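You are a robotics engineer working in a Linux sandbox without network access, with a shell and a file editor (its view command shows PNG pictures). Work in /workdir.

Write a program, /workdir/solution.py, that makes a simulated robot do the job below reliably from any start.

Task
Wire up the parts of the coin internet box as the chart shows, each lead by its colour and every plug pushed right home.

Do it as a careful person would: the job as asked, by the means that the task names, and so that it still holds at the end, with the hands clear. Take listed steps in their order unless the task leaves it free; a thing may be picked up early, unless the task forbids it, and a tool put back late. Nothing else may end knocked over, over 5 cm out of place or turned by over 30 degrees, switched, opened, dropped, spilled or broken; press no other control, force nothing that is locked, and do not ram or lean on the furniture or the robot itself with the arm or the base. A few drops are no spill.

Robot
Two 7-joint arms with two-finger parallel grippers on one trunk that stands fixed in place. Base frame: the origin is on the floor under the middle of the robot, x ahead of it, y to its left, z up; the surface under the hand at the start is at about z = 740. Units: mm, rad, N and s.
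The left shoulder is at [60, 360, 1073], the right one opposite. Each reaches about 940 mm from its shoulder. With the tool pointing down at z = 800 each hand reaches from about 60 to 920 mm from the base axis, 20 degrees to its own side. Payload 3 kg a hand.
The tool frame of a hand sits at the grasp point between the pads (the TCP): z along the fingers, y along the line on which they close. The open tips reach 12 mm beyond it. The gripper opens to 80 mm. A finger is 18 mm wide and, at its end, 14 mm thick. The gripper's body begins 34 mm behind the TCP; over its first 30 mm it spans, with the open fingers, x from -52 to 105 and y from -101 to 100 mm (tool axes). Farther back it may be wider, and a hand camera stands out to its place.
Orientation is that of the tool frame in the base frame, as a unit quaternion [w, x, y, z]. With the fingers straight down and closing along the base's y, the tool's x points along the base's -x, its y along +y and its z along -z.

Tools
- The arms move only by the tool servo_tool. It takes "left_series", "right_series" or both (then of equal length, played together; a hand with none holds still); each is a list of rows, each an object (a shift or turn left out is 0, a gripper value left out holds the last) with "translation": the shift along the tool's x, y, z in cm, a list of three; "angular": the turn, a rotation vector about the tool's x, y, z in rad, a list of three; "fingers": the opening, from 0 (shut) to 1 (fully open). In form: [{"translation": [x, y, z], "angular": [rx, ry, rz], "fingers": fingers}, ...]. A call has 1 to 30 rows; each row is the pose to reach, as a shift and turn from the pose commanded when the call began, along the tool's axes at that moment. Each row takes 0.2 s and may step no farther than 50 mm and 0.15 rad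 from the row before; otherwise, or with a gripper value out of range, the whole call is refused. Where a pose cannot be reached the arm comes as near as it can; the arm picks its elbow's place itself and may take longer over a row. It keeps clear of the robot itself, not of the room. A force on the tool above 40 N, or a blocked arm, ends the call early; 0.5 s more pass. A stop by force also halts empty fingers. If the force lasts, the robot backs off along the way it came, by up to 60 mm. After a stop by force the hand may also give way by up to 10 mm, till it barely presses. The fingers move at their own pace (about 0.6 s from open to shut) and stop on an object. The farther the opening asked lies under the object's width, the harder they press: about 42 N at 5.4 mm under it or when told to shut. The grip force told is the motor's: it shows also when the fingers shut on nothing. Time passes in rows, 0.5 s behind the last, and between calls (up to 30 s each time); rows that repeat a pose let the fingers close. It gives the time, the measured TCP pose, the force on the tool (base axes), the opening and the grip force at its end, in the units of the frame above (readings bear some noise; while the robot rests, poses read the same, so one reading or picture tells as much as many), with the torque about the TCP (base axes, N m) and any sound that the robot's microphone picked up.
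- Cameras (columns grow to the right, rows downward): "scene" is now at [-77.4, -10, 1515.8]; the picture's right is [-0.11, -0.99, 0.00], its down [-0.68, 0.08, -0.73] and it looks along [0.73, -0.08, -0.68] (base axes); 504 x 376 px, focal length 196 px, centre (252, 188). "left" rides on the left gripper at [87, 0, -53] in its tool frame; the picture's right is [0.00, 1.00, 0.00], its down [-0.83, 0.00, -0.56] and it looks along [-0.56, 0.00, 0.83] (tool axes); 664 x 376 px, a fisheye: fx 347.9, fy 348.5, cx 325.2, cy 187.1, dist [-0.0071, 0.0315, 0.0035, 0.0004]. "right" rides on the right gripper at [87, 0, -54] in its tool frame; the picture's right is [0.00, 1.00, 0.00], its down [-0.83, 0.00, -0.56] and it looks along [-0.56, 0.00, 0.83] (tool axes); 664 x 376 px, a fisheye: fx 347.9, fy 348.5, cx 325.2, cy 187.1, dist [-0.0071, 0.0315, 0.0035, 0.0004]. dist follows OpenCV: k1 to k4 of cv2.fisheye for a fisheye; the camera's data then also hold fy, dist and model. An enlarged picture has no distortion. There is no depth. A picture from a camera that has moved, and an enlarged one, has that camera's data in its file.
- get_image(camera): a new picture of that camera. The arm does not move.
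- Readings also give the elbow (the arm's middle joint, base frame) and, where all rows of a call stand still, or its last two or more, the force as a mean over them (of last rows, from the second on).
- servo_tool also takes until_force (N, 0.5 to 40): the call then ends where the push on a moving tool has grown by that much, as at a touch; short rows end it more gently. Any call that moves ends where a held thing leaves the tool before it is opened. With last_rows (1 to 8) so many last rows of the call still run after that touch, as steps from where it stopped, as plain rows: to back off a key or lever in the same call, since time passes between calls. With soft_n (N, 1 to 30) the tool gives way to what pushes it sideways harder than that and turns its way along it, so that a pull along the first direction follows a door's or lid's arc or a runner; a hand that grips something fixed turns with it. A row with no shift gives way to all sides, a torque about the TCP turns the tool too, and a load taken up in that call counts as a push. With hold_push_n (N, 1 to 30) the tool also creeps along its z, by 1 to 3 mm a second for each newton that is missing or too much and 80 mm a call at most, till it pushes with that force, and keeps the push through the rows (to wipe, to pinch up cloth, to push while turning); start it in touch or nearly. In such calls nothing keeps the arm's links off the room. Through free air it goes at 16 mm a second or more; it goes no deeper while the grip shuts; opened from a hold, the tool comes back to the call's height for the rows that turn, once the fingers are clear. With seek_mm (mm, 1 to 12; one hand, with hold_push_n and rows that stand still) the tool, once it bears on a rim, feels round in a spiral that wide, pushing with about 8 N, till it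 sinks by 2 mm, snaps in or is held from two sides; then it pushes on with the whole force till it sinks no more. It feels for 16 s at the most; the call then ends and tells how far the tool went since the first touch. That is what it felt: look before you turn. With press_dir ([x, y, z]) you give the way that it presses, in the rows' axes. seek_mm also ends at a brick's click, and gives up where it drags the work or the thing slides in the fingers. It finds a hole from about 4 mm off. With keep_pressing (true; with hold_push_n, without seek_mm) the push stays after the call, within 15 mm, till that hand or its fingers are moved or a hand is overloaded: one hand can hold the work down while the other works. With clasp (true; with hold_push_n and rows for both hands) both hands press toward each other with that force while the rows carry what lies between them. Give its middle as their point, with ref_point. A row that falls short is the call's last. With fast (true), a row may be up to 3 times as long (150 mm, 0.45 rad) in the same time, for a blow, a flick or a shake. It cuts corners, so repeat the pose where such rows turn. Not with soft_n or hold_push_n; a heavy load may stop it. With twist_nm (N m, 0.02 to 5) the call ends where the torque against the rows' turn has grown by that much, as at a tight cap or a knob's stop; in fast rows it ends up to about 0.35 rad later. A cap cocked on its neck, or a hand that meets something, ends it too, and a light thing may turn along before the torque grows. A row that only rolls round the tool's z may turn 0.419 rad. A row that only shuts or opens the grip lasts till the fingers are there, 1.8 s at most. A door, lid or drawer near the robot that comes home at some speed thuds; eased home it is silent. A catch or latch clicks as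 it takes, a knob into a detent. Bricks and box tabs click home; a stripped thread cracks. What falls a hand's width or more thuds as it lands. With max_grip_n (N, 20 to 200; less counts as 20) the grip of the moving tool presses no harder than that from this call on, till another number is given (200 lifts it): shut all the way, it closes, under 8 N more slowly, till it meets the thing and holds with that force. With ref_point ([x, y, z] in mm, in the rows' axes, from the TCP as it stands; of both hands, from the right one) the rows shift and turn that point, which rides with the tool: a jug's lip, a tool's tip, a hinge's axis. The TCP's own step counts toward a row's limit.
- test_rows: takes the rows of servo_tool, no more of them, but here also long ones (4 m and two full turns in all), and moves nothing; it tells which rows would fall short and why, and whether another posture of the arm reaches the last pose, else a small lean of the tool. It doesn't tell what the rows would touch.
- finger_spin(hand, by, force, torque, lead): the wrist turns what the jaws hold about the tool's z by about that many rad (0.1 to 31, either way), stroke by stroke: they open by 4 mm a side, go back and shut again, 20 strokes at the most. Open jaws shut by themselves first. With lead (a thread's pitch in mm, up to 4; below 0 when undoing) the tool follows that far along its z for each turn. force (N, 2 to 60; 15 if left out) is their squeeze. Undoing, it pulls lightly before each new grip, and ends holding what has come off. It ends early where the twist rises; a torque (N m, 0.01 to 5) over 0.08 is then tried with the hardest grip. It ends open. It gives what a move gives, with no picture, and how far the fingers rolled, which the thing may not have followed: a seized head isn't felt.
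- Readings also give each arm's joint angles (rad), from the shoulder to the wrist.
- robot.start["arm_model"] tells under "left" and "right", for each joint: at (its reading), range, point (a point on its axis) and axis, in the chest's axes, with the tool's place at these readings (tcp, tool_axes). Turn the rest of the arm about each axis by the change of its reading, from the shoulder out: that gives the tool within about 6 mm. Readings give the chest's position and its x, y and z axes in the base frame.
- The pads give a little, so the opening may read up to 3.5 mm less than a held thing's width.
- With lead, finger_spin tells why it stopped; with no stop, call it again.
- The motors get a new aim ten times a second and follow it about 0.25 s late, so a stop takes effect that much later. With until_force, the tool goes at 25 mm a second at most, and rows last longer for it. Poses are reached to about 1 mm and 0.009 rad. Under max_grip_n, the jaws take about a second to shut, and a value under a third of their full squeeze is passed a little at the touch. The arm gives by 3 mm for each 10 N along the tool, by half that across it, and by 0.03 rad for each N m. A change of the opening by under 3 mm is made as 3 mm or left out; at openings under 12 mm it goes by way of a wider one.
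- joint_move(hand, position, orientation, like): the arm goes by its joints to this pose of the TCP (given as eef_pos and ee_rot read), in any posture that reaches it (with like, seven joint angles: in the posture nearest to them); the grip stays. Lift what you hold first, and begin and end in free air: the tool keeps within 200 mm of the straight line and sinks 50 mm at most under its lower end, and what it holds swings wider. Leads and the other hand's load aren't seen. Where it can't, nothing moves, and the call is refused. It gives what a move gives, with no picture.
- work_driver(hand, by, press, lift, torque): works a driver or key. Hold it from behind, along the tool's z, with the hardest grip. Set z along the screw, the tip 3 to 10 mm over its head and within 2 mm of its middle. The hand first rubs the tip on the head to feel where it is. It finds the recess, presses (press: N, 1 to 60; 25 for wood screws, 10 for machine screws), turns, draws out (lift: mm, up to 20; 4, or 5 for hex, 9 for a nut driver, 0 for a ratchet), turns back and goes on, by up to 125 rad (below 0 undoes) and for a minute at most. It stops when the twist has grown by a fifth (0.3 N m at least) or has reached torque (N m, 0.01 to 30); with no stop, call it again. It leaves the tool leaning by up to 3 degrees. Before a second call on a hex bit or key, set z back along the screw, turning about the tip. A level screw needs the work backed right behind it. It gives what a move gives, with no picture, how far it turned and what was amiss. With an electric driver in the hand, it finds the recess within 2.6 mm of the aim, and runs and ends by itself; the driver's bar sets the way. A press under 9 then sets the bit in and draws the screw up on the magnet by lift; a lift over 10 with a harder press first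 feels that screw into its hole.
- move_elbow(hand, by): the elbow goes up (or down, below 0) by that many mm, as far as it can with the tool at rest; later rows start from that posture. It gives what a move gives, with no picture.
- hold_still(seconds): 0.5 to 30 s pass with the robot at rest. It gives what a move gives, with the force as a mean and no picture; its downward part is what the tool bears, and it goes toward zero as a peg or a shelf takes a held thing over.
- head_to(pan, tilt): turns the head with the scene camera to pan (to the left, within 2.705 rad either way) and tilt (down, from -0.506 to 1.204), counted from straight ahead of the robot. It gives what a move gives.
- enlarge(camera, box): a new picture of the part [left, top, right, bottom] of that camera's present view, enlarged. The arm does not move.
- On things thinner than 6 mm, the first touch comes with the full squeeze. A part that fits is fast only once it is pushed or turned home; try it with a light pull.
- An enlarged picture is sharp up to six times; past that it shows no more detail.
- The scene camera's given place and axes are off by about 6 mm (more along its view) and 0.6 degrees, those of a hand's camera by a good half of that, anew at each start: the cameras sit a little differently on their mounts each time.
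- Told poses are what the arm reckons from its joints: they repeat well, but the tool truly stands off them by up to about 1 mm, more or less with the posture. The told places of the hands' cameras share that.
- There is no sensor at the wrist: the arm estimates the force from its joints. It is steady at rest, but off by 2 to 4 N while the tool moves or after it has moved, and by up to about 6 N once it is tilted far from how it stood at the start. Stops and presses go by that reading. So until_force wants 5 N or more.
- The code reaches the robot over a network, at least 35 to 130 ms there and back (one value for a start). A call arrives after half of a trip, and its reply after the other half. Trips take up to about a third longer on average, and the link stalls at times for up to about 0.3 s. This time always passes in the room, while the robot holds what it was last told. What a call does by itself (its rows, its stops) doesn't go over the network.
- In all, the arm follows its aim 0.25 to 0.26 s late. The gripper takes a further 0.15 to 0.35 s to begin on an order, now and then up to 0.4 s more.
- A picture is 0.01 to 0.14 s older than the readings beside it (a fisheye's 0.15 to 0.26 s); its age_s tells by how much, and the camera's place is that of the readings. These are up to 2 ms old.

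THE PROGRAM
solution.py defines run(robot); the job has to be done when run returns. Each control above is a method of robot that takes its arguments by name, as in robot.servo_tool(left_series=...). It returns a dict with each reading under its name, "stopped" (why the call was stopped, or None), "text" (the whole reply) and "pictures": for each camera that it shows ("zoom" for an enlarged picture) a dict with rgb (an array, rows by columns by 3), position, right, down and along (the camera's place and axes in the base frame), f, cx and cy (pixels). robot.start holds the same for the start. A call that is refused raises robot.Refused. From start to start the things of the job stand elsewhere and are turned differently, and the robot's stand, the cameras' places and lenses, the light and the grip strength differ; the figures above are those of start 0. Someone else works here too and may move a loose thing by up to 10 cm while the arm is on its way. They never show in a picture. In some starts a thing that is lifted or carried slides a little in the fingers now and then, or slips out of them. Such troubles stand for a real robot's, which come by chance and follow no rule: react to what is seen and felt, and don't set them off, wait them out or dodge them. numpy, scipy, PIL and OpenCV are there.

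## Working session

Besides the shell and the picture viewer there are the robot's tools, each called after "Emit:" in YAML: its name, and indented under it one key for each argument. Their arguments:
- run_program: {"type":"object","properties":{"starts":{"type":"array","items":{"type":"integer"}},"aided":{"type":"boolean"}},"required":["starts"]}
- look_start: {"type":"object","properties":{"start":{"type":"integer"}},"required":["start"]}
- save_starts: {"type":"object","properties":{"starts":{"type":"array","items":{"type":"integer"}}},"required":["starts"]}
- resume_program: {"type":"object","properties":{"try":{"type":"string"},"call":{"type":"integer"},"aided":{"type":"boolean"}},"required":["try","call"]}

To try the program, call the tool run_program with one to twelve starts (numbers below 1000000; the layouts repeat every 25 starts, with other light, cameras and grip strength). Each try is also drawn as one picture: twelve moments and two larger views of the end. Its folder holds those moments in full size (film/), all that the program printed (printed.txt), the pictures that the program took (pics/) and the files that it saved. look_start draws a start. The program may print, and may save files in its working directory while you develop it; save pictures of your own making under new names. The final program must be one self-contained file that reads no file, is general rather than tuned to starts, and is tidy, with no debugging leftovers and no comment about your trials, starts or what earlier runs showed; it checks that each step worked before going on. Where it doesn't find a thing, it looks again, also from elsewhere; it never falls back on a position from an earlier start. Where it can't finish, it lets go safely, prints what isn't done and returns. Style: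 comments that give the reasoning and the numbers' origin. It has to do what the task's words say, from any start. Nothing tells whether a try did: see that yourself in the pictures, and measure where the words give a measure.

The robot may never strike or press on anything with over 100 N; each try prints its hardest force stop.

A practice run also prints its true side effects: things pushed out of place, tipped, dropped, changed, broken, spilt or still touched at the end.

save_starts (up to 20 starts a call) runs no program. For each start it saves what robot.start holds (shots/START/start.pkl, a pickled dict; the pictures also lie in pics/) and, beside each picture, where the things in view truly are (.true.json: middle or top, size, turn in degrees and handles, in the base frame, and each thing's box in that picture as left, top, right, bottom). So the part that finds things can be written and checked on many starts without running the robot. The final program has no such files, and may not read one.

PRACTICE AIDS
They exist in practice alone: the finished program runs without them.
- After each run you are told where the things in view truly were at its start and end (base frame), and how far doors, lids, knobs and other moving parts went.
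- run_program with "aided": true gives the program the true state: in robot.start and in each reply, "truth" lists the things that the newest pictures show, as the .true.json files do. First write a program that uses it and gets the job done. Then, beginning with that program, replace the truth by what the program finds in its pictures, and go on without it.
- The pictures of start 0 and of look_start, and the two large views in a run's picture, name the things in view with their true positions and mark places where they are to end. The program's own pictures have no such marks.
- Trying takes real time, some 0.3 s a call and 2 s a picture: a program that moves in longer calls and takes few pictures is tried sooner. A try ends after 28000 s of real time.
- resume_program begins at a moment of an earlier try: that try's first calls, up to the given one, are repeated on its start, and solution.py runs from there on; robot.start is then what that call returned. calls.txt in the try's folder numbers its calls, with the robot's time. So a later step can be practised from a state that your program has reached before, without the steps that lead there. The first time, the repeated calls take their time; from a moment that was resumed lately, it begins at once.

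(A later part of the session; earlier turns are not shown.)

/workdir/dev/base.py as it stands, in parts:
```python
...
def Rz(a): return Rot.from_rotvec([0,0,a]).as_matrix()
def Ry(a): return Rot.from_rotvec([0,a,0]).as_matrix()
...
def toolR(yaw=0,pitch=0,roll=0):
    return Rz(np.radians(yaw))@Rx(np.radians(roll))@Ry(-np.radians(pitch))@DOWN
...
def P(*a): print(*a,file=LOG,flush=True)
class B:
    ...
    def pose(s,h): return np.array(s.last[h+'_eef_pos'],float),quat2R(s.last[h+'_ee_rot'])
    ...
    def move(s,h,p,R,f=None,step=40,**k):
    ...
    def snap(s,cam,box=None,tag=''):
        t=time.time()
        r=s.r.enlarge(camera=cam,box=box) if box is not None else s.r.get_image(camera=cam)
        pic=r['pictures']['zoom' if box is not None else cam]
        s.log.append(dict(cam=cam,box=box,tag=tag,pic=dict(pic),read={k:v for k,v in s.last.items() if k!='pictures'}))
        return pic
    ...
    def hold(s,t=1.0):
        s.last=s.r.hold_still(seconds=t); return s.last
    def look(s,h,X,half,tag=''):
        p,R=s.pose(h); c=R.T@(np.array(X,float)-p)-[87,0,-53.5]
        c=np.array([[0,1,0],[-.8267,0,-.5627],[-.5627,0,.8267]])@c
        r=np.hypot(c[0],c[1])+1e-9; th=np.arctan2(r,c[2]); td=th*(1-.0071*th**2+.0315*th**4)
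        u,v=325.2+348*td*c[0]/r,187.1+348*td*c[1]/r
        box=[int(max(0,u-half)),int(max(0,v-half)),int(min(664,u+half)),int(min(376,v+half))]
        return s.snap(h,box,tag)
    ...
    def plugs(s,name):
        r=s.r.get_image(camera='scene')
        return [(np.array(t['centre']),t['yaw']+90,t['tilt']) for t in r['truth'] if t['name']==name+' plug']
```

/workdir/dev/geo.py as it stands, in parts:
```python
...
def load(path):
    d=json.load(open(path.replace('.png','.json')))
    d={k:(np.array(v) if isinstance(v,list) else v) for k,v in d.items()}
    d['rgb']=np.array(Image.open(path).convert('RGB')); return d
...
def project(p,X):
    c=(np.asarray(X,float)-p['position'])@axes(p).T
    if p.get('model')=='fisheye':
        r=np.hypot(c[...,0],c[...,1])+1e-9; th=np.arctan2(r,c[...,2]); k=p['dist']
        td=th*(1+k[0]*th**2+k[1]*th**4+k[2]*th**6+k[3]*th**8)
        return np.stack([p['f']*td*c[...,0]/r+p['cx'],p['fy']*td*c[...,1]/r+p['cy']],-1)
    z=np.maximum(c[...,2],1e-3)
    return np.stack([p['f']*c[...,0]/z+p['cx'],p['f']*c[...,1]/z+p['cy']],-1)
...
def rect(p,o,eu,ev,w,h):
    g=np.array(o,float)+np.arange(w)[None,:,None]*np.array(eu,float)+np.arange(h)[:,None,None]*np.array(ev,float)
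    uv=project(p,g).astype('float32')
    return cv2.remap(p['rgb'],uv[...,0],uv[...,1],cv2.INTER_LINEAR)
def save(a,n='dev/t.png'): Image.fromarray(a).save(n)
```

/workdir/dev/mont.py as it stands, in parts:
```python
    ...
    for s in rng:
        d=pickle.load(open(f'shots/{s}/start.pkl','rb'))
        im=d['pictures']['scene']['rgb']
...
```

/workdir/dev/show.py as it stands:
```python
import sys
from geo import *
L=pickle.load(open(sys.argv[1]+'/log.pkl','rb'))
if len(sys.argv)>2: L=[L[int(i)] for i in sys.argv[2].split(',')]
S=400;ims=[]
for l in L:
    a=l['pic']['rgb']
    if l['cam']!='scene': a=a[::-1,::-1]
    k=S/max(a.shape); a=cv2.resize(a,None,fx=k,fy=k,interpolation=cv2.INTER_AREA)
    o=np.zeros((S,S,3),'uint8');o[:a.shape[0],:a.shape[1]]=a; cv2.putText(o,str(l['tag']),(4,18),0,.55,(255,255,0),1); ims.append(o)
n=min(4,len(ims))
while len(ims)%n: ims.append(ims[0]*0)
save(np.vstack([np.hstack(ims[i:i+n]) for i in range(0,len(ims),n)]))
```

Emit:
run_program:
  starts: [0]
  aided: true

```text
start 0: the program ran to its end; ended at 51 s after 44 calls; force stops 0; side effects: none; picture: runs/009_start0/film.png
truly, at the start (base frame, mm): blue lead middle [683.0, 119.0, 743.0]; blue plug middle [681.0, 287.0, 746.0], turned 1.0 degrees; blue plug middle [685.0, -48.0, 746.0], turned -179.0 degrees; yellow lead middle [625.0, -140.0, 742.0]; yellow plug middle [634.0, 157.0, 746.0], turned -2.0 degrees; yellow plug middle [615.0, -438.0, 746.0], turned 178.0 degrees; white lead middle [761.0, -274.0, 743.0]; white plug middle [749.0, -120.0, 746.0], turned 9.0 degrees; white plug middle [766.0, -429.0, 746.0], turned -177.0 degrees; red lead middle [734.0, -385.0, 743.0]; red plug middle [752.0, -230.0, 746.0], turned -6.0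 degrees; red plug middle [713.0, -539.0, 746.0], turned 172.0 degrees; grey lead middle [738.0, 184.0, 746.0]; grey plug middle [748.0, 28.0, 746.0], turned 180.0 degrees
truly, at the end (base frame, mm): blue lead middle [683.0, 119.0, 743.0]; blue plug middle [681.0, 287.0, 746.0], turned 1.0 degrees; blue plug middle [685.0, -48.0, 746.0], turned -179.0 degrees; yellow lead middle [622.0, -141.0, 742.0]; yellow plug middle [634.0, 157.0, 746.0], turned -2.0 degrees; yellow plug middle [592.0, -437.0, 746.0], turned 169.0 degrees; white lead middle [758.0, -275.0, 743.0]; white plug middle [750.0, -120.0, 746.0], turned 7.0 degrees; white plug middle [751.0, -430.0, 746.0], turned 174.0 degrees; red lead middle [732.0, -384.0, 743.0]; red plug middle [743.0, -229.0, 746.0], turned -3.0 degrees; red plug middle [713.0, -539.0, 746.0], turned 172.0 degrees; grey lead middle [737.0, 184.0, 746.0]; grey plug middle [743.0, 28.0, 746.0], turned 178.0 degrees
```

```bash
cd /workdir; python3 dev/show.py runs/009_start0 0,1,3,4; cat runs/009_start0/log.txt | sed 's/{.left_mean.*}//; s/stopped in row.*got/STOP/' | cut -c1-150 | head -22
```

```text
move right [ 560 -400 1000] err [-0.1 -0.1  0.2] 0.002 None [0.1, 1.0, 0.6] 80.0 0.0 [0.08, -0.17, 0.18] {} 1.01
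move left [730.5  30.  827. ] err [1.  1.6 0.1] 0.002 None [-0.1, -0.5, -1.8] 0.0 31.3 [0.17, -0.24, 0.25] {} 2.15
move left [750.5  30.  772. ] err [ 0.1  0.4 -0.4] 0.0029 None [-0.8, 1.1, -0.4] 0.0 30.7 [-0.12, 0.06, 0.1] {} 1.49
move left [750.5  30.  762. ] err [0.1 0.2 5. ] 0.0029 STOP"} 2.38
move left [750.6  30.2 765. ] err [-0.2  0.   2. ] 0.0035 None [-1.1, 1.8, 2.7] 0.0 31.1 [-0.12, -0.01, 0.04] {} 1.18
move left [708.1  30.2 765. ] err [-0.4  0.2 -0.5] 0.002 None [0.1, 1.1, -1.5] 0.0 31.1 [0.06, -0.08, -0.02] {} 2.68
move left [665.6  30.2 765. ] err [-0.3 -0.1  0.1] 0.002 None [0.3, 0.8, -0.9] 0.0 31.0 [0.09, -0.16, 0.12] {} 1.1
move left [665.6  30.2 780. ] err [-0.1 -0.6  0.2] 0.0045 None [0.0, 0.1, -1.0] 0.0 31.4 [-0.16, -0.01, 0.01] {} 0.98
move left [636.7  30.  906.2] err [-0.6 -0.2  0.2] 0.0059 None [-0.7, 0.8, -1.3] 80.0 0.0 [-0.09, -0.08, -0.02] {} 1.49
TRUTH {'name': 'grey plug', 'centre': [743.0, 28.0, 746.0], 'size': [12.0, 12.0, 52.0], 'yaw': 178.0, 'tilt': 90, 'foot_top_z': [740.0, 752.0]}
too near
TRUTH {'name': 'grey plug', 'centre': [743.0, 28.0, 746.0], 'size': [12.0, 12.0, 52.0], 'yaw': 178.0, 'tilt': 90, 'foot_top_z': [740.0, 752.0]}
move left [ 500  400 1030] err [-0.7  0.  -0.5] 0.0045 None [-0.4, 0.7, -1.6] 80.0 0.0 [0.07, -0.16, -0.09] {} 2.41
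move right [ 746.5 -429.   827. ] err [-0.5 -0.2 -0.5] 0.0032 None [1.1, -0.1, -1.4] 0.0 32.4 [-0.13, 0.0, 0.0] {} 2.09
move right [ 766.5 -429.   772. ] err [-0.2  0.2 -0.7] 0.002 None [1.9, -0.7, -0.5] 0.0 32.6 [0.02, -0.13, 0.19] {} 1.05
move right [ 766.5 -429.   762. ] err [-0.2 -0.2  5.3] 0.0029 STOP"} 2.36
move right [ 766.3 -429.2  765.3] err [ 0.3 -0.1  1.6] 0.0041 None [-3.6, 0.3, 8.0] 0.0 32.8 [-0.07, -0.03, 0.17] {} 1.84
move right [ 716.3 -429.2  765.3] err [-0.6  1.1  1.2] 0.0081 None [2.4, -1.2, 0.8] 0.0 32.8 [0.28, 0.14, 0.0] {} 4.06
move right [ 666.3 -429.2  765.3] err [-0.2  0.3  0.5] 0.0045 None [1.3, -1.0, -1.7] 0.0 32.4 [0.17, 0.02, 0.03] {} 2.8
move right [ 666.3 -429.2  780.3] err [-0.5  0.3 -0.7] 0.0063 None [2.9, -0.6, -2.1] 0.0 32.0 [0.14, 0.13, -0.17] {} 0.71
move right [ 639.7 -429.   906.2] err [-0.2 -0.1 -0.6] 0.0047 None [1.3, 0.4, -0.3] 79.6 0.1 [-0.06, 0.12, 0.21] {} 1.4
TRUTH {'name': 'white plug', 'centre': [751.0, -430.0, 746.0], 'size': [17.0, 12.0, 47.0], 'yaw': 174.0, 'tilt': 90, 'foot_top_z': [740.0, 752.0]}
```

View /workdir/dev/t.png

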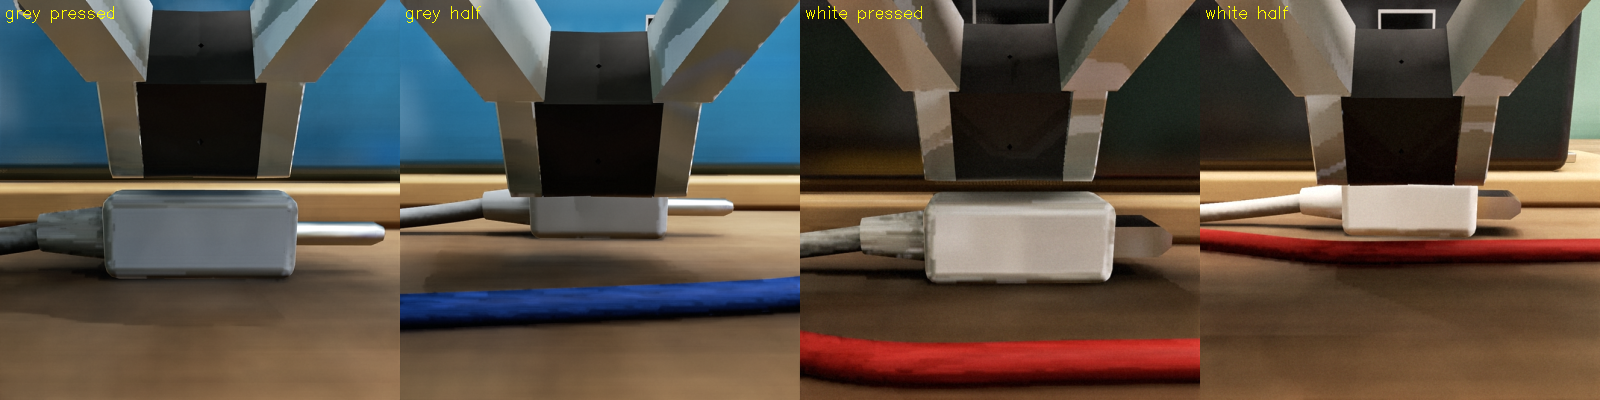

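```bash
cd /workdir
cat > dev/t.py <<'E'
import json,glob,numpy as np
for s in range(25):
    seen={};g=None
    for f in glob.glob(f'shots/{s}/pics/*.true.json'):
        for t in json.load(open(f))['things']:
            if 'plug' in t['name']: seen[(t['name'],tuple(t['centre']))]=t
            if t['name']=='grey lead': g=max(t['corners'],key=lambda c:c[2])
            if 'plug' not in t['name'] and 'lead' not in t['name']: print(t)
    print(s,g,sorted([int(k[1][0]) for k in seen])[::-1])
E
python3 dev/t.py; cat > dev/t.py <<'E'
from geo import *
rows=[]
for s in range(25):
    d=pickle.load(open(f'shots/{s}/start.pkl','rb'))['pictures']
    W,H=950,220
    ims=[rect(d[k],[810,480,746],[0,-1.22,0],[-1.22,0,0],W,H) for k in('left','right')]
    mid=int((480-(d['left']['position'][1]+d['right']['position'][1])/2)/1.22)
    a=np.hstack([ims[0][:,:mid],ims[1][:,mid:]]); cv2.putText(a,str(s),(3,20),0,.7,(255,255,0),2); rows.append(a)
sel=[2,5,7,11,13,15,16,17,19,23,10,6]
save(np.vstack([np.hstack([rows[sel[i]],rows[sel[i+1]]]) for i in range(0,12,2)]))
E
python3 dev/t.py
```

```text
0 [792.0, 270.0, 764.0] [766, 752, 749, 748, 713, 685, 681, 634, 615]
1 [792.0, 220.0, 764.0] [772, 755, 735, 718, 687, 658, 634, 618, 602]
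2 [792.0, 270.0, 764.0] [778, 772, 747, 708, 706, 666, 665, 638, 634]
3 [792.0, 320.0, 764.0] [743, 742, 724, 713, 676, 648, 647, 637, 608]
4 [792.0, 170.0, 764.0] [771, 766, 762, 712, 682, 651, 637, 602, 600]
5 [792.0, 320.0, 764.0] [772, 767, 750, 735, 693, 690, 656, 633, 619]
6 [792.0, 270.0, 764.0] [765, 760, 744, 725, 720, 663, 645, 643, 641]
7 [792.0, 270.0, 764.0] [756, 687, 678, 656, 652, 652, 646, 630, 627]
8 [792.0, 320.0, 764.0] [766, 749, 740, 719, 707, 666, 645, 601, 597]
9 [792.0, 170.0, 764.0] [755, 752, 748, 726, 719, 685, 658, 655, 617]
10 [792.0, 220.0, 764.0] [769, 752, 745, 719, 695, 675, 669, 609, 595]
11 [792.0, 270.0, 764.0] [762, 761, 715, 705, 704, 703, 680, 636, 599]
12 [792.0, 220.0, 764.0] [739, 702, 699, 688, 666, 666, 660, 615, 595]
13 [792.0, 320.0, 764.0] [744, 737, 735, 722, 707, 683, 675, 670, 658]
14 [792.0, 220.0, 764.0] [773, 760, 759, 724, 670, 658, 642, 600, 597]
15 [792.0, 270.0, 764.0] [778, 770, 753, 741, 717, 711, 710, 694, 669]
16 [792.0, 270.0, 764.0] [765, 761, 749, 747, 708, 666, 662, 641, 630]
17 [792.0, 270.0, 764.0] [777, 736, 736, 730, 723, 684, 665, 618, 603]
18 [792.0, 170.0, 764.0] [777, 767, 766, 745, 711, 695, 689, 643, 632]
19 [792.0, 270.0, 764.0] [760, 745, 739, 737, 735, 718, 679, 670, 634]
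20 [792.0, 270.0, 764.0] [731, 713, 696, 655, 641, 619, 610, 602, 598]
21 [792.0, 220.0, 764.0] [755, 754, 740, 725, 717, 695, 691, 628, 597]
22 [792.0, 370.0, 764.0] [759, 745, 741, 702, 701, 678, 675, 633, 610]
23 [792.0, 270.0, 764.0] [773, 764, 751, 749, 692, 690, 688, 679, 670]
24 [792.0, 270.0, 764.0] [749, 731, 726, 714, 669, 658, 637, 596, 551]
```

View /workdir/dev/t.png

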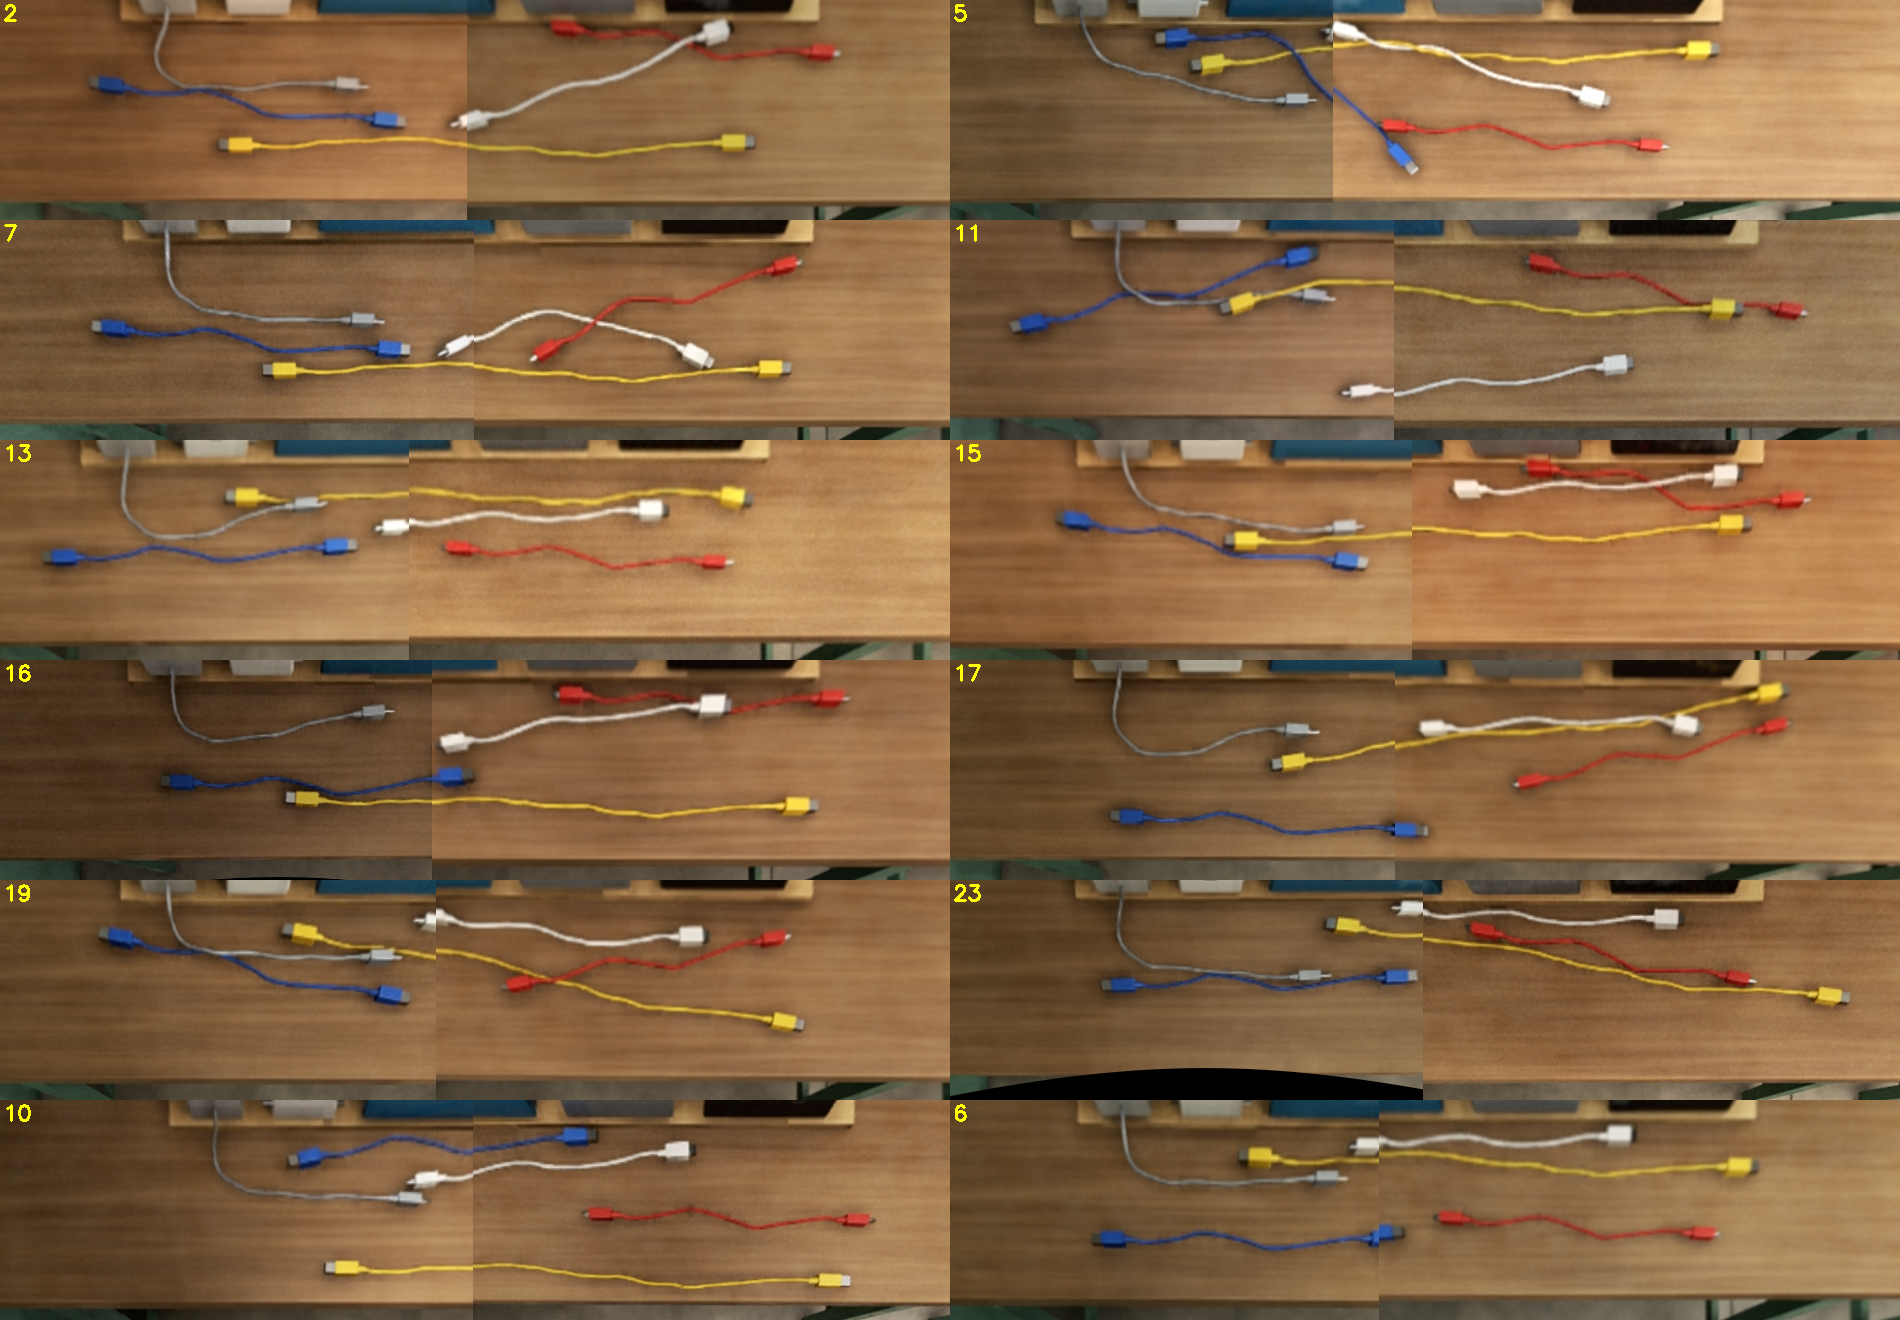

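```bash
cd /workdir
cat dev/base.py | sed 's/if s.last\[.stopped.\] or np.linalg.norm(pp-p)>5:/if s.last["stopped"]:/' > dev/b2.py; mv dev/b2.py dev/base.py
cat >> dev/base.py <<'E'
def truth(b,h,name,near):
    r=b.r.get_image(camera=h)
    T=[t for t in r['truth'] if t['name']==name+' plug']
    if not T: P('TRUTH none'); return np.array(near),0
    t=min(T,key=lambda t:np.linalg.norm(np.array(t['centre'][:2])-near[:2]))
    P('TRUTH',t['name'],t['centre'],t['yaw']+90,t['tilt'],t['foot_top_z']); return np.array(t['centre']),t['yaw']+90
E
cat dev/base.py > solution.py; cat >> solution.py <<'E'
def pinch(b,h,name,c,yaw,tip,height,dx,pitch=27,off=-3):
    d=Rz(np.radians(yaw))@[1,0,0]
    R=toolR((yaw+180)%180-90,pitch); low=R@[9,0,12]
    p=np.array([c[0]+off,c[1],740.+height])-low
    P('PINCH',name,height)
    b.move(h,p+[-10,0,80],R,f=.8); b.move(h,p+[0,0,10],R,step=15); b.move(h,p,R,step=5,until_force=8); b.hold(.5)
    b.look(h,c,150,name+' open'); b.move(h,p,R,f=0,max_grip_n=20); b.hold(.5); b.look(h,c,150,name+' shut')
    b.move(h,p+[0,0,20],R,step=10); b.hold(.5);b.look(h,c+[0,0,20],150,name+' up'); truth(b,h,name,c)
    b.move(h,p+[-dx,0,20],R,step=15); b.move(h,p+[-dx,0,1],R,step=10); b.move(h,p+[-dx,0,1],R,f=.8); b.move(h,p+[-dx,0,60],R);b.hold(.5)
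    b.look(h,c+[-dx,0,0],150,name+' after'); truth(b,h,name,c+[-dx,0,0])
def run(robot):
    b=B(robot)
    b.move('left',[500,400,1030],toolR())
    h='right'
    c=np.array([615,-436.5,746.]); R=toolR(-2,25); p=np.array([619,c[1],753.])-R@[9,0,12]
    b.move(h,p+[0,0,60],R,f=0); b.move(h,p+[0,0,4],R,step=15); b.move(h,p-[0,0,4],R,step=3)
    for i in range(1,6):
        b.move(h,p-[4*i,0,4],R); truth(b,h,'yellow',c)
    b.move(h,p+[-20,0,40],R); truth(b,h,'yellow',c)
    pinch(b,h,'red',np.array([713,-539,746.]),-98,10,6.5,50)
    pinch(b,h,'white',np.array([749,-120,746.]),99,10,9.5,60)
    pinch(b,h,'blue',np.array([685,-48,746.]),-89,13,5,20)
    b.save()
E
```

```text
(no output)
```

Emit:
run_program:
  starts: [0]
  aided: true

```text
start 0: the program ran to its end; ended at 69 s after 73 calls; force stops 0; side effects: none; picture: runs/010_start0/film.png
truly, at the start (base frame, mm): blue lead middle [683.0, 119.0, 743.0]; blue plug middle [681.0, 287.0, 746.0], turned 1.0 degrees; blue plug middle [685.0, -48.0, 746.0], turned -179.0 degrees; yellow lead middle [625.0, -140.0, 742.0]; yellow plug middle [634.0, 157.0, 746.0], turned -2.0 degrees; yellow plug middle [615.0, -438.0, 746.0], turned 178.0 degrees; white lead middle [761.0, -274.0, 743.0]; white plug middle [749.0, -120.0, 746.0], turned 9.0 degrees; white plug middle [766.0, -429.0, 746.0], turned -177.0 degrees; red lead middle [734.0, -385.0, 743.0]; red plug middle [752.0, -230.0, 746.0], turned -6.0 degrees; red plug middle [713.0, -539.0, 746.0], turned 172.0 degrees; grey lead middle [738.0, 184.0, 746.0]; grey plug middle [748.0, 28.0, 746.0], turned 180.0 degrees
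truly, at the end (base frame, mm): blue lead middle [674.0, 119.0, 743.0]; blue plug middle [681.0, 286.0, 746.0], turned 0.0 degrees; blue plug middle [666.0, -48.0, 746.0], turned 179.0 degrees; yellow lead middle [622.0, -140.0, 742.0]; yellow plug middle [634.0, 157.0, 746.0], turned -2.0 degrees; yellow plug middle [597.0, -438.0, 746.0], turned 176.0 degrees; white lead middle [758.0, -252.0, 743.0]; white plug middle [689.0, -117.0, 746.0], turned 35.0 degrees; white plug middle [770.0, -402.0, 746.0], turned 168.0 degrees; red lead middle [702.0, -389.0, 743.0]; red plug middle [750.0, -241.0, 746.0], turned -18.0 degrees; red plug middle [666.0, -540.0, 746.0], turned 172.0 degrees; grey lead middle [738.0, 184.0, 746.0]; grey plug middle [748.0, 28.0, 746.0], turned 180.0 degrees
```

```bash
cd /workdir; python3 dev/show.py runs/010_start0; cat runs/010_start0/log.txt | sed 's/{.left_mean.*}//; s/stopped in row.*got/STOP/; s/move right//; s/\[[^[]*\] {}.*//' | cut -c1-120 | tail -n +4
```

```text
 [ 622.1 -436.6  763.7] err [0.6 0.1 4.1] 0.0051 None [-0.6, -0.8, 9.2] 0.0 31.3 
 [ 618.1 -436.6  763.7] err [2.6 0.1 4.1] 0.0088 None [4.9, -2.0, 6.2] 0.0 30.8 
TRUTH yellow plug [614.0, -438.0, 746.0] 268.0 90 [740.0, 753.0]
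 [ 614.1 -436.6  763.7] err [ 2.3 -0.3  3.9] 0.0103 None [5.2, 0.8, 6.4] 0.0 31.1 
TRUTH yellow plug [610.0, -438.0, 746.0] 268.0 90 [740.0, 753.0]
 [ 610.1 -436.6  763.7] err [ 2.2 -0.2  3.9] 0.0105 None [5.8, -0.1, 6.9] 0.0 31.8 
TRUTH yellow plug [606.0, -438.0, 746.0] 267.0 90 [740.0, 753.0]
 [ 606.1 -436.6  763.7] err [ 2.5 -0.5  3.8] 0.0105 None [6.0, -0.7, 5.4] 0.0 31.5 
TRUTH yellow plug [602.0, -438.0, 746.0] 267.0 90 [740.0, 753.0]
 [ 602.1 -436.6  763.7] err [ 2.7 -0.3  4.1] 0.0105 None [5.5, 0.0, 5.4] 0.0 31.3 
TRUTH yellow plug [599.0, -438.0, 746.0] 267.0 90 [740.0, 753.0]
 [ 602.1 -436.6  807.7] err [-0.4  0.2  0.2] 0.0065 None [2.3, 0.2, -0.9] 0.0 31.2 
TRUTH yellow plug [597.0, -438.0, 746.0] 266.0 90 [740.0, 753.0]
PINCH red 6.5
 [ 702.5 -539.4  841.3] err [ 0.1 -0.1 -0.1] 0.0065 None [0.3, 0.0, -1.0] 63.8 0.1 
 [ 712.5 -539.4  771.3] err [-0.1  0.4  0.2] 0.0032 None [2.0, -1.3, -0.5] 63.8 0.1 
 [ 712.5 -539.4  761.3] err [0.2 0.2 0.2] 0.0044 None [2.4, -0.4, -0.5] 63.8 0.1 
 [ 712.5 -539.4  761.3] err [-0.1 -0.   1. ] 0.0039 None [0.8, -2.6, 1.7] 27.0 20.9 [0.16, -0.07, 0.1]  4.83
 [ 712.5 -539.4  781.3] err [-0.1  0.5 -0.7] 0.003 None [3.2, -0.8, -1.2] 27.0 20.3 
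TRUTH red plug [716.0, -539.0, 765.0] 262.0 90 [759.0, 771.0]
 [ 662.5 -539.4  781.3] err [0.2 0.4 0. ] 0.003 None [3.1, -1.5, -0.9] 27.0 20.3 
 [ 662.5 -539.4  762.3] err [0.5 0.1 0.3] 0.003 None [2.2, -1.1, -0.1] 27.0 20.8 
 [ 662.5 -539.4  762.3] err [0.4 0.2 0.2] 0.003 None [2.8, -0.9, 0.2] 64.0 0.1 [0.01, 0.1, 0.06]  1.77
 [ 662.5 -539.4  821.3] err [ 0.1  0.4 -0.4] 0.003 None [1.1, -0.8, -2.1] 64.0 0.0 
TRUTH red plug [666.0, -540.0, 746.0] 262.0 90 [740.0, 752.0]
PINCH white 9.5
 [ 738.5 -119.6  844.3] err [ 0.1 -0.5 -0.6] 0.0058 None [1.7, -0.8, -1.0] 64.0 0.1 
 [ 748.5 -119.6  774.3] err [ 0.6  0.1 -0.2] 0.0052 None [1.3, -0.5, -1.1] 64.0 0.0 
 [ 748.5 -119.6  764.3] err [0.6 0.7 0. ] 0.005 None [0.9, -0.6, -0.7] 64.0 0.0 
 [ 748.5 -119.6  764.3] err [ 0.5 -0.1  0.1] 0.005 None [0.6, -0.8, -0.2] 26.9 20.4 [-0.08, -0.03, 0.1]  4.66
 [ 748.5 -119.6  784.3] err [ 0.7 -0.2 -0.2] 0.004 None [1.4, -0.8, -1.4] 26.9 20.6 
TRUTH white plug [750.0, -120.0, 766.0] 99.0 90 [760.0, 772.0]
 [ 688.5 -119.6  784.3] err [-0.1 -0.3  0.1] 0.004 None [0.8, -1.5, -0.7] 26.9 20.5 
 [ 688.5 -119.6  765.3] err [ 0.1 -0.4 -0.1] 0.005 None [2.6, 0.3, -0.7] 26.9 19.9 
 [ 688.5 -119.6  765.3] err [-0.  -0.5 -0.1] 0.004 None [2.7, 0.3, -0.5] 64.0 0.0 [-0.07, 0.28, 0.14]  1.62
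 [ 688.5 -119.6  824.3] err [ 0.3 -0.3 -0.9] 0.0052 None [1.7, -0.3, -2.5] 64.0 0.3 
TRUTH white plug [689.0, -117.0, 746.0] 125.0 90 [740.0, 752.0]
PINCH blue 5
 [674.6 -48.  839.8] err [-0.3  0.7 -0.2] 0.005 None [1.9, -0.8, -1.2] 64.0 0.0 
 [684.6 -48.  769.8] err [ 0.3 -0.2  0.4] 0.0054 None [1.9, -1.6, -0.5] 64.0 0.1 
 [684.6 -48.  759.8] err [0.5 0.1 0.2] 0.0051 None [1.1, -1.4, -1.0] 64.0 0.1 
 [684.6 -48.  759.8] err [0.4 0.2 0.5] 0.0065 None [1.2, -1.5, 1.2] 50.1 20.2 [0.06, -0.16, 0.14]  3.69
 [684.6 -48.  779.8] err [-0.3  0.1 -0.1] 0.0055 None [1.8, -0.7, -2.5] 50.1 20.4 
TRUTH blue plug [685.0, -48.0, 766.0] 269.0 91 [759.0, 773.0]
 [664.6 -48.  779.8] err [ 0.3 -0.4 -0.4] 0.0055 None [1.4, 0.1, -0.6] 50.1 20.4 
 [664.6 -48.  760.8] err [ 0.4 -0.5  0. ] 0.0055 None [1.8, 0.8, 0.1] 50.1 20.0 
 [664.6 -48.  760.8] err [ 0.4  0.1 -0.4] 0.0055 None [-0.1, -1.1, -0.7] 64.0 0.0 [-0.01, -0.35, 0.25]  2.26
 [664.6 -48.  819.8] err [ 0.7 -0.6 -0.3] 0.0054 None [2.3, -1.1, -1.9] 64.0 0.0 
TRUTH blue plug [666.0, -48.0, 746.0] 269.0 90 [740.0, 753.0]
```

View /workdir/dev/t.png

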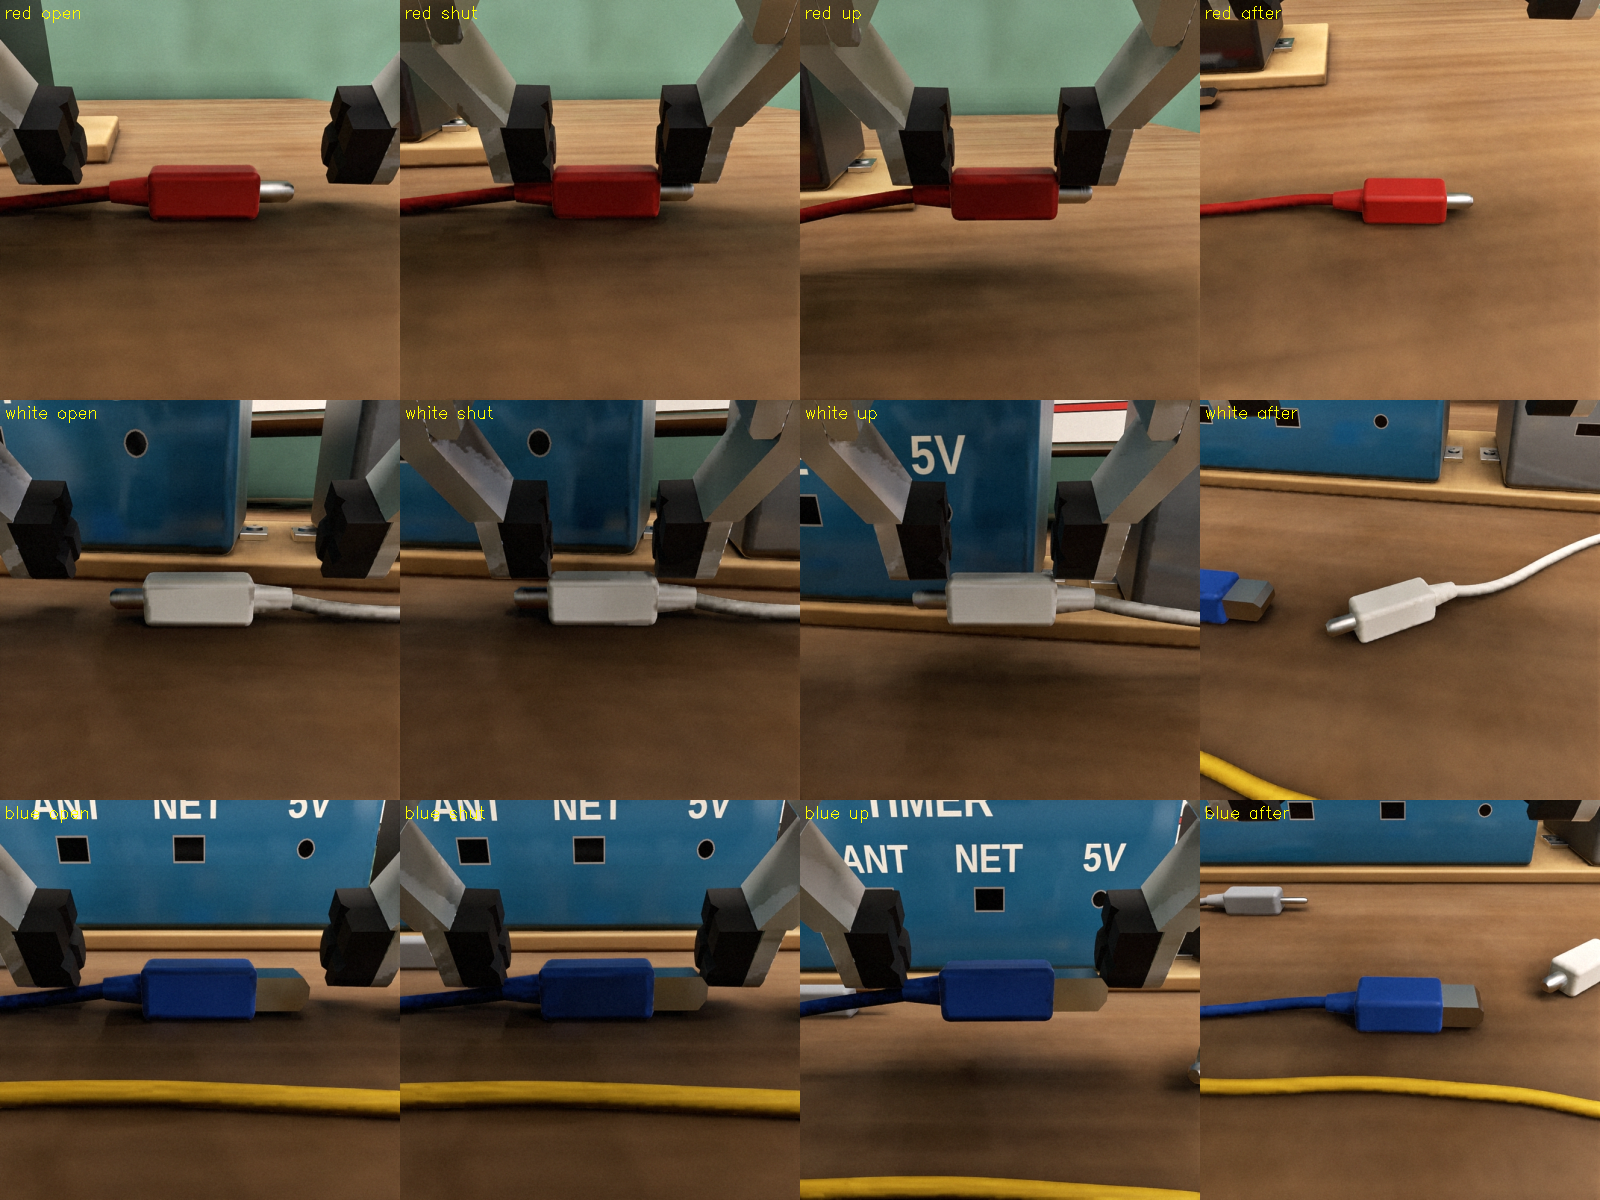

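```bash
cd /workdir
cat dev/base.py > solution.py; cat >> solution.py <<'E'
def trial(b,h,name,c,yaw,tip,half,s,tests,back=19,pitch=25):
    d=Rz(np.radians(yaw))@[1,0,0]; front=c+(19-tip/2)*d
    R=toolR(yaw,pitch); g=front-back*d; g[2]=740+4.5-(R@[9,0,12])[2]
    b.move(h,g+[0,0,80],R,f=.4); b.move(h,g,R,step=20); b.move(h,g,R,f=0)
    b.move(h,g+[0,0,50],R,step=25)
    R0=toolR(0,pitch); home=s+[-back,0,g[2]-740-half]
    b.move(h,home+[-60,0,10],R0); b.move(h,home+[-tip-5,0,-13],R0,step=20); b.hold(.5); b.look(h,s+[-20,0,-8],70,name)
    for ey,ez,tilt,seek in tests:
        P('TEST',name,ey,ez,tilt,seek)
        Q=Ry(np.radians(tilt)); R=Q@R0; tp=s+[-3,ey,ez]; p=tp+Q@(home-s-[tip,0,0])
        b.move(h,p,R,step=10)
        t=time.time()
        if seek:
            b.last=r=b.r.servo_tool(**{h+'_series':[{}]*5},hold_push_n=28,seek_mm=seek,press_dir=list(R.T@[1,0,0]))
            P({k:v for k,v in r.items() if k not in b.r.start and k!='truth' and 'joints allow' not in k},r['stopped'],np.round(b.pose(h)[0]-p-[tip+3,0,0],1),r[h+'_contact_force'],round(time.time()-t,1),r['clock'])
            b.cmd[h]=b.pose(h)
        else:
            b.move(h,p+[tip+3+7,0,0],R,step=3)
        q=b.pose(h)[0]; q[0]=p[0]-3
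        b.move(h,q,R,step=5)
    b.look(h,s+[-20,0,0],70,name); truth(b,h,name,s)
    b.move(h,home+[-tip-4,0,0],R0); b.move(h,home+[7,0,0],R0,step=3);b.move(h,home,R0,f=.35); b.move(h,home+[-40,0,80],R0)
def run(robot):
    b=B(robot)
    if abs(robot.start['left_eef_pos'][0]-525.7)<.2:
        b.move('right',[560,-400,1000],toolR()); b.hold(20); return
    b.move('right',[560,-400,1000],toolR())
    trial(b,'left','grey',np.array([687,39,746.]),268,14,6,np.array([790,63,783.]),[(0,0,0,0),(0,1.2,0,0),(0,-1.2,0,0),(0,2.2,0,0),(0,0,5,0),(0,3,0,5),(-2.5,-2.5,0,5)])
    b.move('left',[500,400,1030],toolR())
    trial(b,'right','white',np.array([646,-366,746.]),242,9,6,np.array([790,-197,783.]),[(0,0,0,0),(0,1.5,0,0),(0,-2.5,0,0),(0,0,-6,0),(0,-3.5,0,5)])
    b.save()
E
```

```text
(no output)
```

Emit:
run_program:
  starts: [7,0]
  aided: true

```text
start 7: the program ran to its end; ended at 115 s after 66 calls; force stops 0; side effects: none; picture: runs/011_start7/film.png
truly, at the start (base frame, mm): blue lead middle [665.0, 175.0, 743.0]; blue plug middle [678.0, 341.0, 746.0], turned -4.0 degrees; blue plug middle [652.0, 8.0, 746.0], turned 176.0 degrees; yellow lead middle [628.0, -161.0, 742.0]; yellow plug middle [627.0, 136.0, 746.0], turned 0.0 degrees; yellow plug middle [630.0, -459.0, 746.0], turned -180.0 degrees; white lead middle [684.0, -219.0, 743.0]; white plug middle [656.0, -73.0, 746.0], turned 26.0 degrees; white plug middle [646.0, -366.0, 746.0], turned 152.0 degrees; red lead middle [713.0, -326.0, 744.0]; red plug middle [652.0, -185.0, 747.0], turned 30.0 degrees; red plug middle [756.0, -475.0, 746.0], turned -165.0 degrees; grey lead middle [714.0, 194.0, 746.0]; grey plug middle [687.0, 39.0, 746.0], turned 178.0 degrees
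truly, at the end (base frame, mm): blue lead middle [669.0, 174.0, 743.0]; blue plug middle [678.0, 342.0, 746.0], turned -4.0 degrees; blue plug middle [654.0, 8.0, 746.0], turned 168.0 degrees; yellow lead middle [628.0, -161.0, 742.0]; yellow plug middle [627.0, 136.0, 746.0], turned 0.0 degrees; yellow plug middle [630.0, -458.0, 746.0], turned -180.0 degrees; white lead middle [701.0, -149.0, 755.0]; white plug middle [651.0, -30.0, 746.0], turned -9.0 degrees; white plug middle [775.0, -197.0, 783.0], turned -90.0 degrees; red lead middle [725.0, -321.0, 744.0]; red plug middle [674.0, -178.0, 749.0], turned 34.0 degrees; red plug middle [755.0, -474.0, 746.0], turned -167.0 degrees; grey lead middle [732.0, 177.0, 758.0]; grey plug middle [778.0, 63.0, 782.0], turned -90.0 degrees; wiring chart middle [1047.0, -81.0, 908.0], turned -100.0 degrees

start 0: the program ran to its end; ended at 22 s after 2 calls; force stops 0; side effects: none; picture: runs/011_start0/film.png
truly, at the start (base frame, mm): blue lead middle [683.0, 119.0, 743.0]; blue plug middle [681.0, 287.0, 746.0], turned 1.0 degrees; blue plug middle [685.0, -48.0, 746.0], turned -179.0 degrees; yellow lead middle [625.0, -140.0, 742.0]; yellow plug middle [634.0, 157.0, 746.0], turned -2.0 degrees; yellow plug middle [615.0, -438.0, 746.0], turned 178.0 degrees; white lead middle [761.0, -274.0, 743.0]; white plug middle [749.0, -120.0, 746.0], turned 9.0 degrees; white plug middle [766.0, -429.0, 746.0], turned -177.0 degrees; red lead middle [734.0, -385.0, 743.0]; red plug middle [752.0, -230.0, 746.0], turned -6.0 degrees; red plug middle [713.0, -539.0, 746.0], turned 172.0 degrees; grey lead middle [738.0, 184.0, 746.0]; grey plug middle [748.0, 28.0, 746.0], turned 180.0 degrees
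truly, at the end (base frame, mm): blue lead middle [683.0, 119.0, 743.0]; blue plug middle [681.0, 287.0, 746.0], turned 1.0 degrees; blue plug middle [685.0, -48.0, 746.0], turned -179.0 degrees; yellow lead middle [625.0, -140.0, 742.0]; yellow plug middle [634.0, 157.0, 746.0], turned -2.0 degrees; yellow plug middle [615.0, -438.0, 746.0], turned 178.0 degrees; white lead middle [761.0, -274.0, 743.0]; white plug middle [749.0, -120.0, 746.0], turned 9.0 degrees; white plug middle [766.0, -429.0, 746.0], turned -177.0 degrees; red lead middle [734.0, -385.0, 743.0]; red plug middle [752.0, -230.0, 746.0], turned -6.0 degrees; red plug middle [713.0, -539.0, 746.0], turned 172.0 degrees; grey lead middle [738.0, 184.0, 746.0]; grey plug middle [748.0, 28.0, 746.0], turned 180.0 degrees
```

```bash
cd /workdir; ls -l --time-style=full-iso runs/011_start*/{log.txt,film.png,solution.py} | cut -c30-; python3 dev/show.py runs/011_start7; grep -A3 TEST runs/011_start7/log.txt | sed 's/move right//; s/move left//; s/ \[[^[]*\] {/ {/' | grep -v '^--' | cut -c1-420 | awk 'NR%4!=2 && NR%4!=0'; grep TRUTH runs/011_start7/log.txt
```

```text
264 1970-01-01 00:00:00.000000000 +0000 runs/011_start0/film.png
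114 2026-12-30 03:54:28.519179535 +0000 runs/011_start0/log.txt
482 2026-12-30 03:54:26.823754044 +0000 runs/011_start0/solution.py
003 1970-01-01 00:00:00.000000000 +0000 runs/011_start7/film.png
754 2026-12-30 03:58:33.284029580 +0000 runs/011_start7/log.txt
482 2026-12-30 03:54:24.683179707 +0000 runs/011_start7/solution.py
TEST grey 0 0 0 0
 [778.   63.  796.2] err [-7.1 -0.3  0. ] 0.0113 None [-25.0, 6.1, 7.3] 11.2 31.8 {'heard': 'snap'} 4.4
TEST grey 0 1.2 0 0
 [778.   63.  797.4] err [-7.1 -0.3 -1.1] 0.0136 None [-24.3, 5.3, 4.8] 11.2 32.2 {'heard': 'snap'} 5.08
TEST grey 0 -1.2 0 0
 [778.  63. 795.] err [-6.9 -0.6  0.9] 0.0094 None [-25.8, 6.1, 6.5] 11.2 31.7 {'heard': 'snap'} 5.12
TEST grey 0 2.2 0 0
 [778.   63.  798.4] err [-7.  -0.4 -2.3] 0.0135 None [-23.7, 4.5, 0.5] 11.2 31.9 {'heard': 'snap'} 5.18
TEST grey 0 0 5 0
 [779.3  63.  799. ] err [-6.6 -0.7 -2.4] 0.0124 None [-24.4, 3.1, 2.1] 11.2 31.9 {'heard': 'snap'} 4.69
TEST grey 0 3 0 5
{'left_mean force': [-10.57, 2.45, 2.39], 'right_mean force': [0.02, -0.34, -2.93], 'the left tool went since the first touch': [15.3, -0.4, -3.1], 'heard': 'snap', 'stopped in row 5 (left hand)': 'it sank and bears again, or is held from two sides; the commanded pose is now the measured one'} stopped in row 5 (left hand): it sank and bears again, or is held from two sides; the commanded pose is now the measured one 
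TEST grey -2.5 -2.5 0 5
{'left_mean force': [-11.0, 3.21, 3.46], 'right_mean force': [-0.26, -0.16, -2.99], 'the left tool went since the first touch': [15.4, 2.2, 2.6], 'heard': 'snap', 'stopped in row 5 (left hand)': 'it sank and bears again, or is held from two sides; the commanded pose is now the measured one'} stopped in row 5 (left hand): it sank and bears again, or is held from two sides; the commanded pose is now the measured one [2
TEST white 0 0 0 0
 [ 778.  -197.   796.2] err [-7.9 -0.3 -0.4] 0.0135 None [-25.7, -4.4, 5.8] 16.0 32.1 {'heard': 'snap'} 6.04
TEST white 0 1.5 0 0
 [ 778.  -197.   797.7] err [-8.  -0.4 -0.8] 0.0136 None [-22.6, -3.7, 4.5] 16.0 31.3 {'heard': 'snap'} 5.11
TEST white 0 -2.5 0 0
 [ 778.  -197.   793.7] err [-11.9   0.   -0.8] 0.0238 None [-38.0, -4.5, 8.7] 16.0 32.3 {} 4.57
TEST white 0 0 -6 0
 [ 776.8 -197.   793.2] err [-5.4 -0.4  0.3] 0.0115 None [-17.8, -2.7, 4.9] 16.0 32.0 {} 6.22
TEST white 0 -3.5 0 5
{'left_mean force': [-0.21, 2.21, 0.84], 'right_mean force': [-9.73, -0.51, 1.4], 'the right tool went since the first touch': [9.3, -0.5, 3.4], 'heard': 'snap', 'stopped in row 5 (right hand)': 'it sank and bears again, or is held from two sides; the commanded pose is now the measured one'} stopped in row 5 (right hand): it sank and bears again, or is held from two sides; the commanded pose is now the measured one [
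TRUTH grey plug [757.0, 63.0, 782.0] 0.0 94 [774.0, 790.0]
TRUTH white plug [757.0, -197.0, 784.0] 0.0 90 [777.0, 790.0]
```

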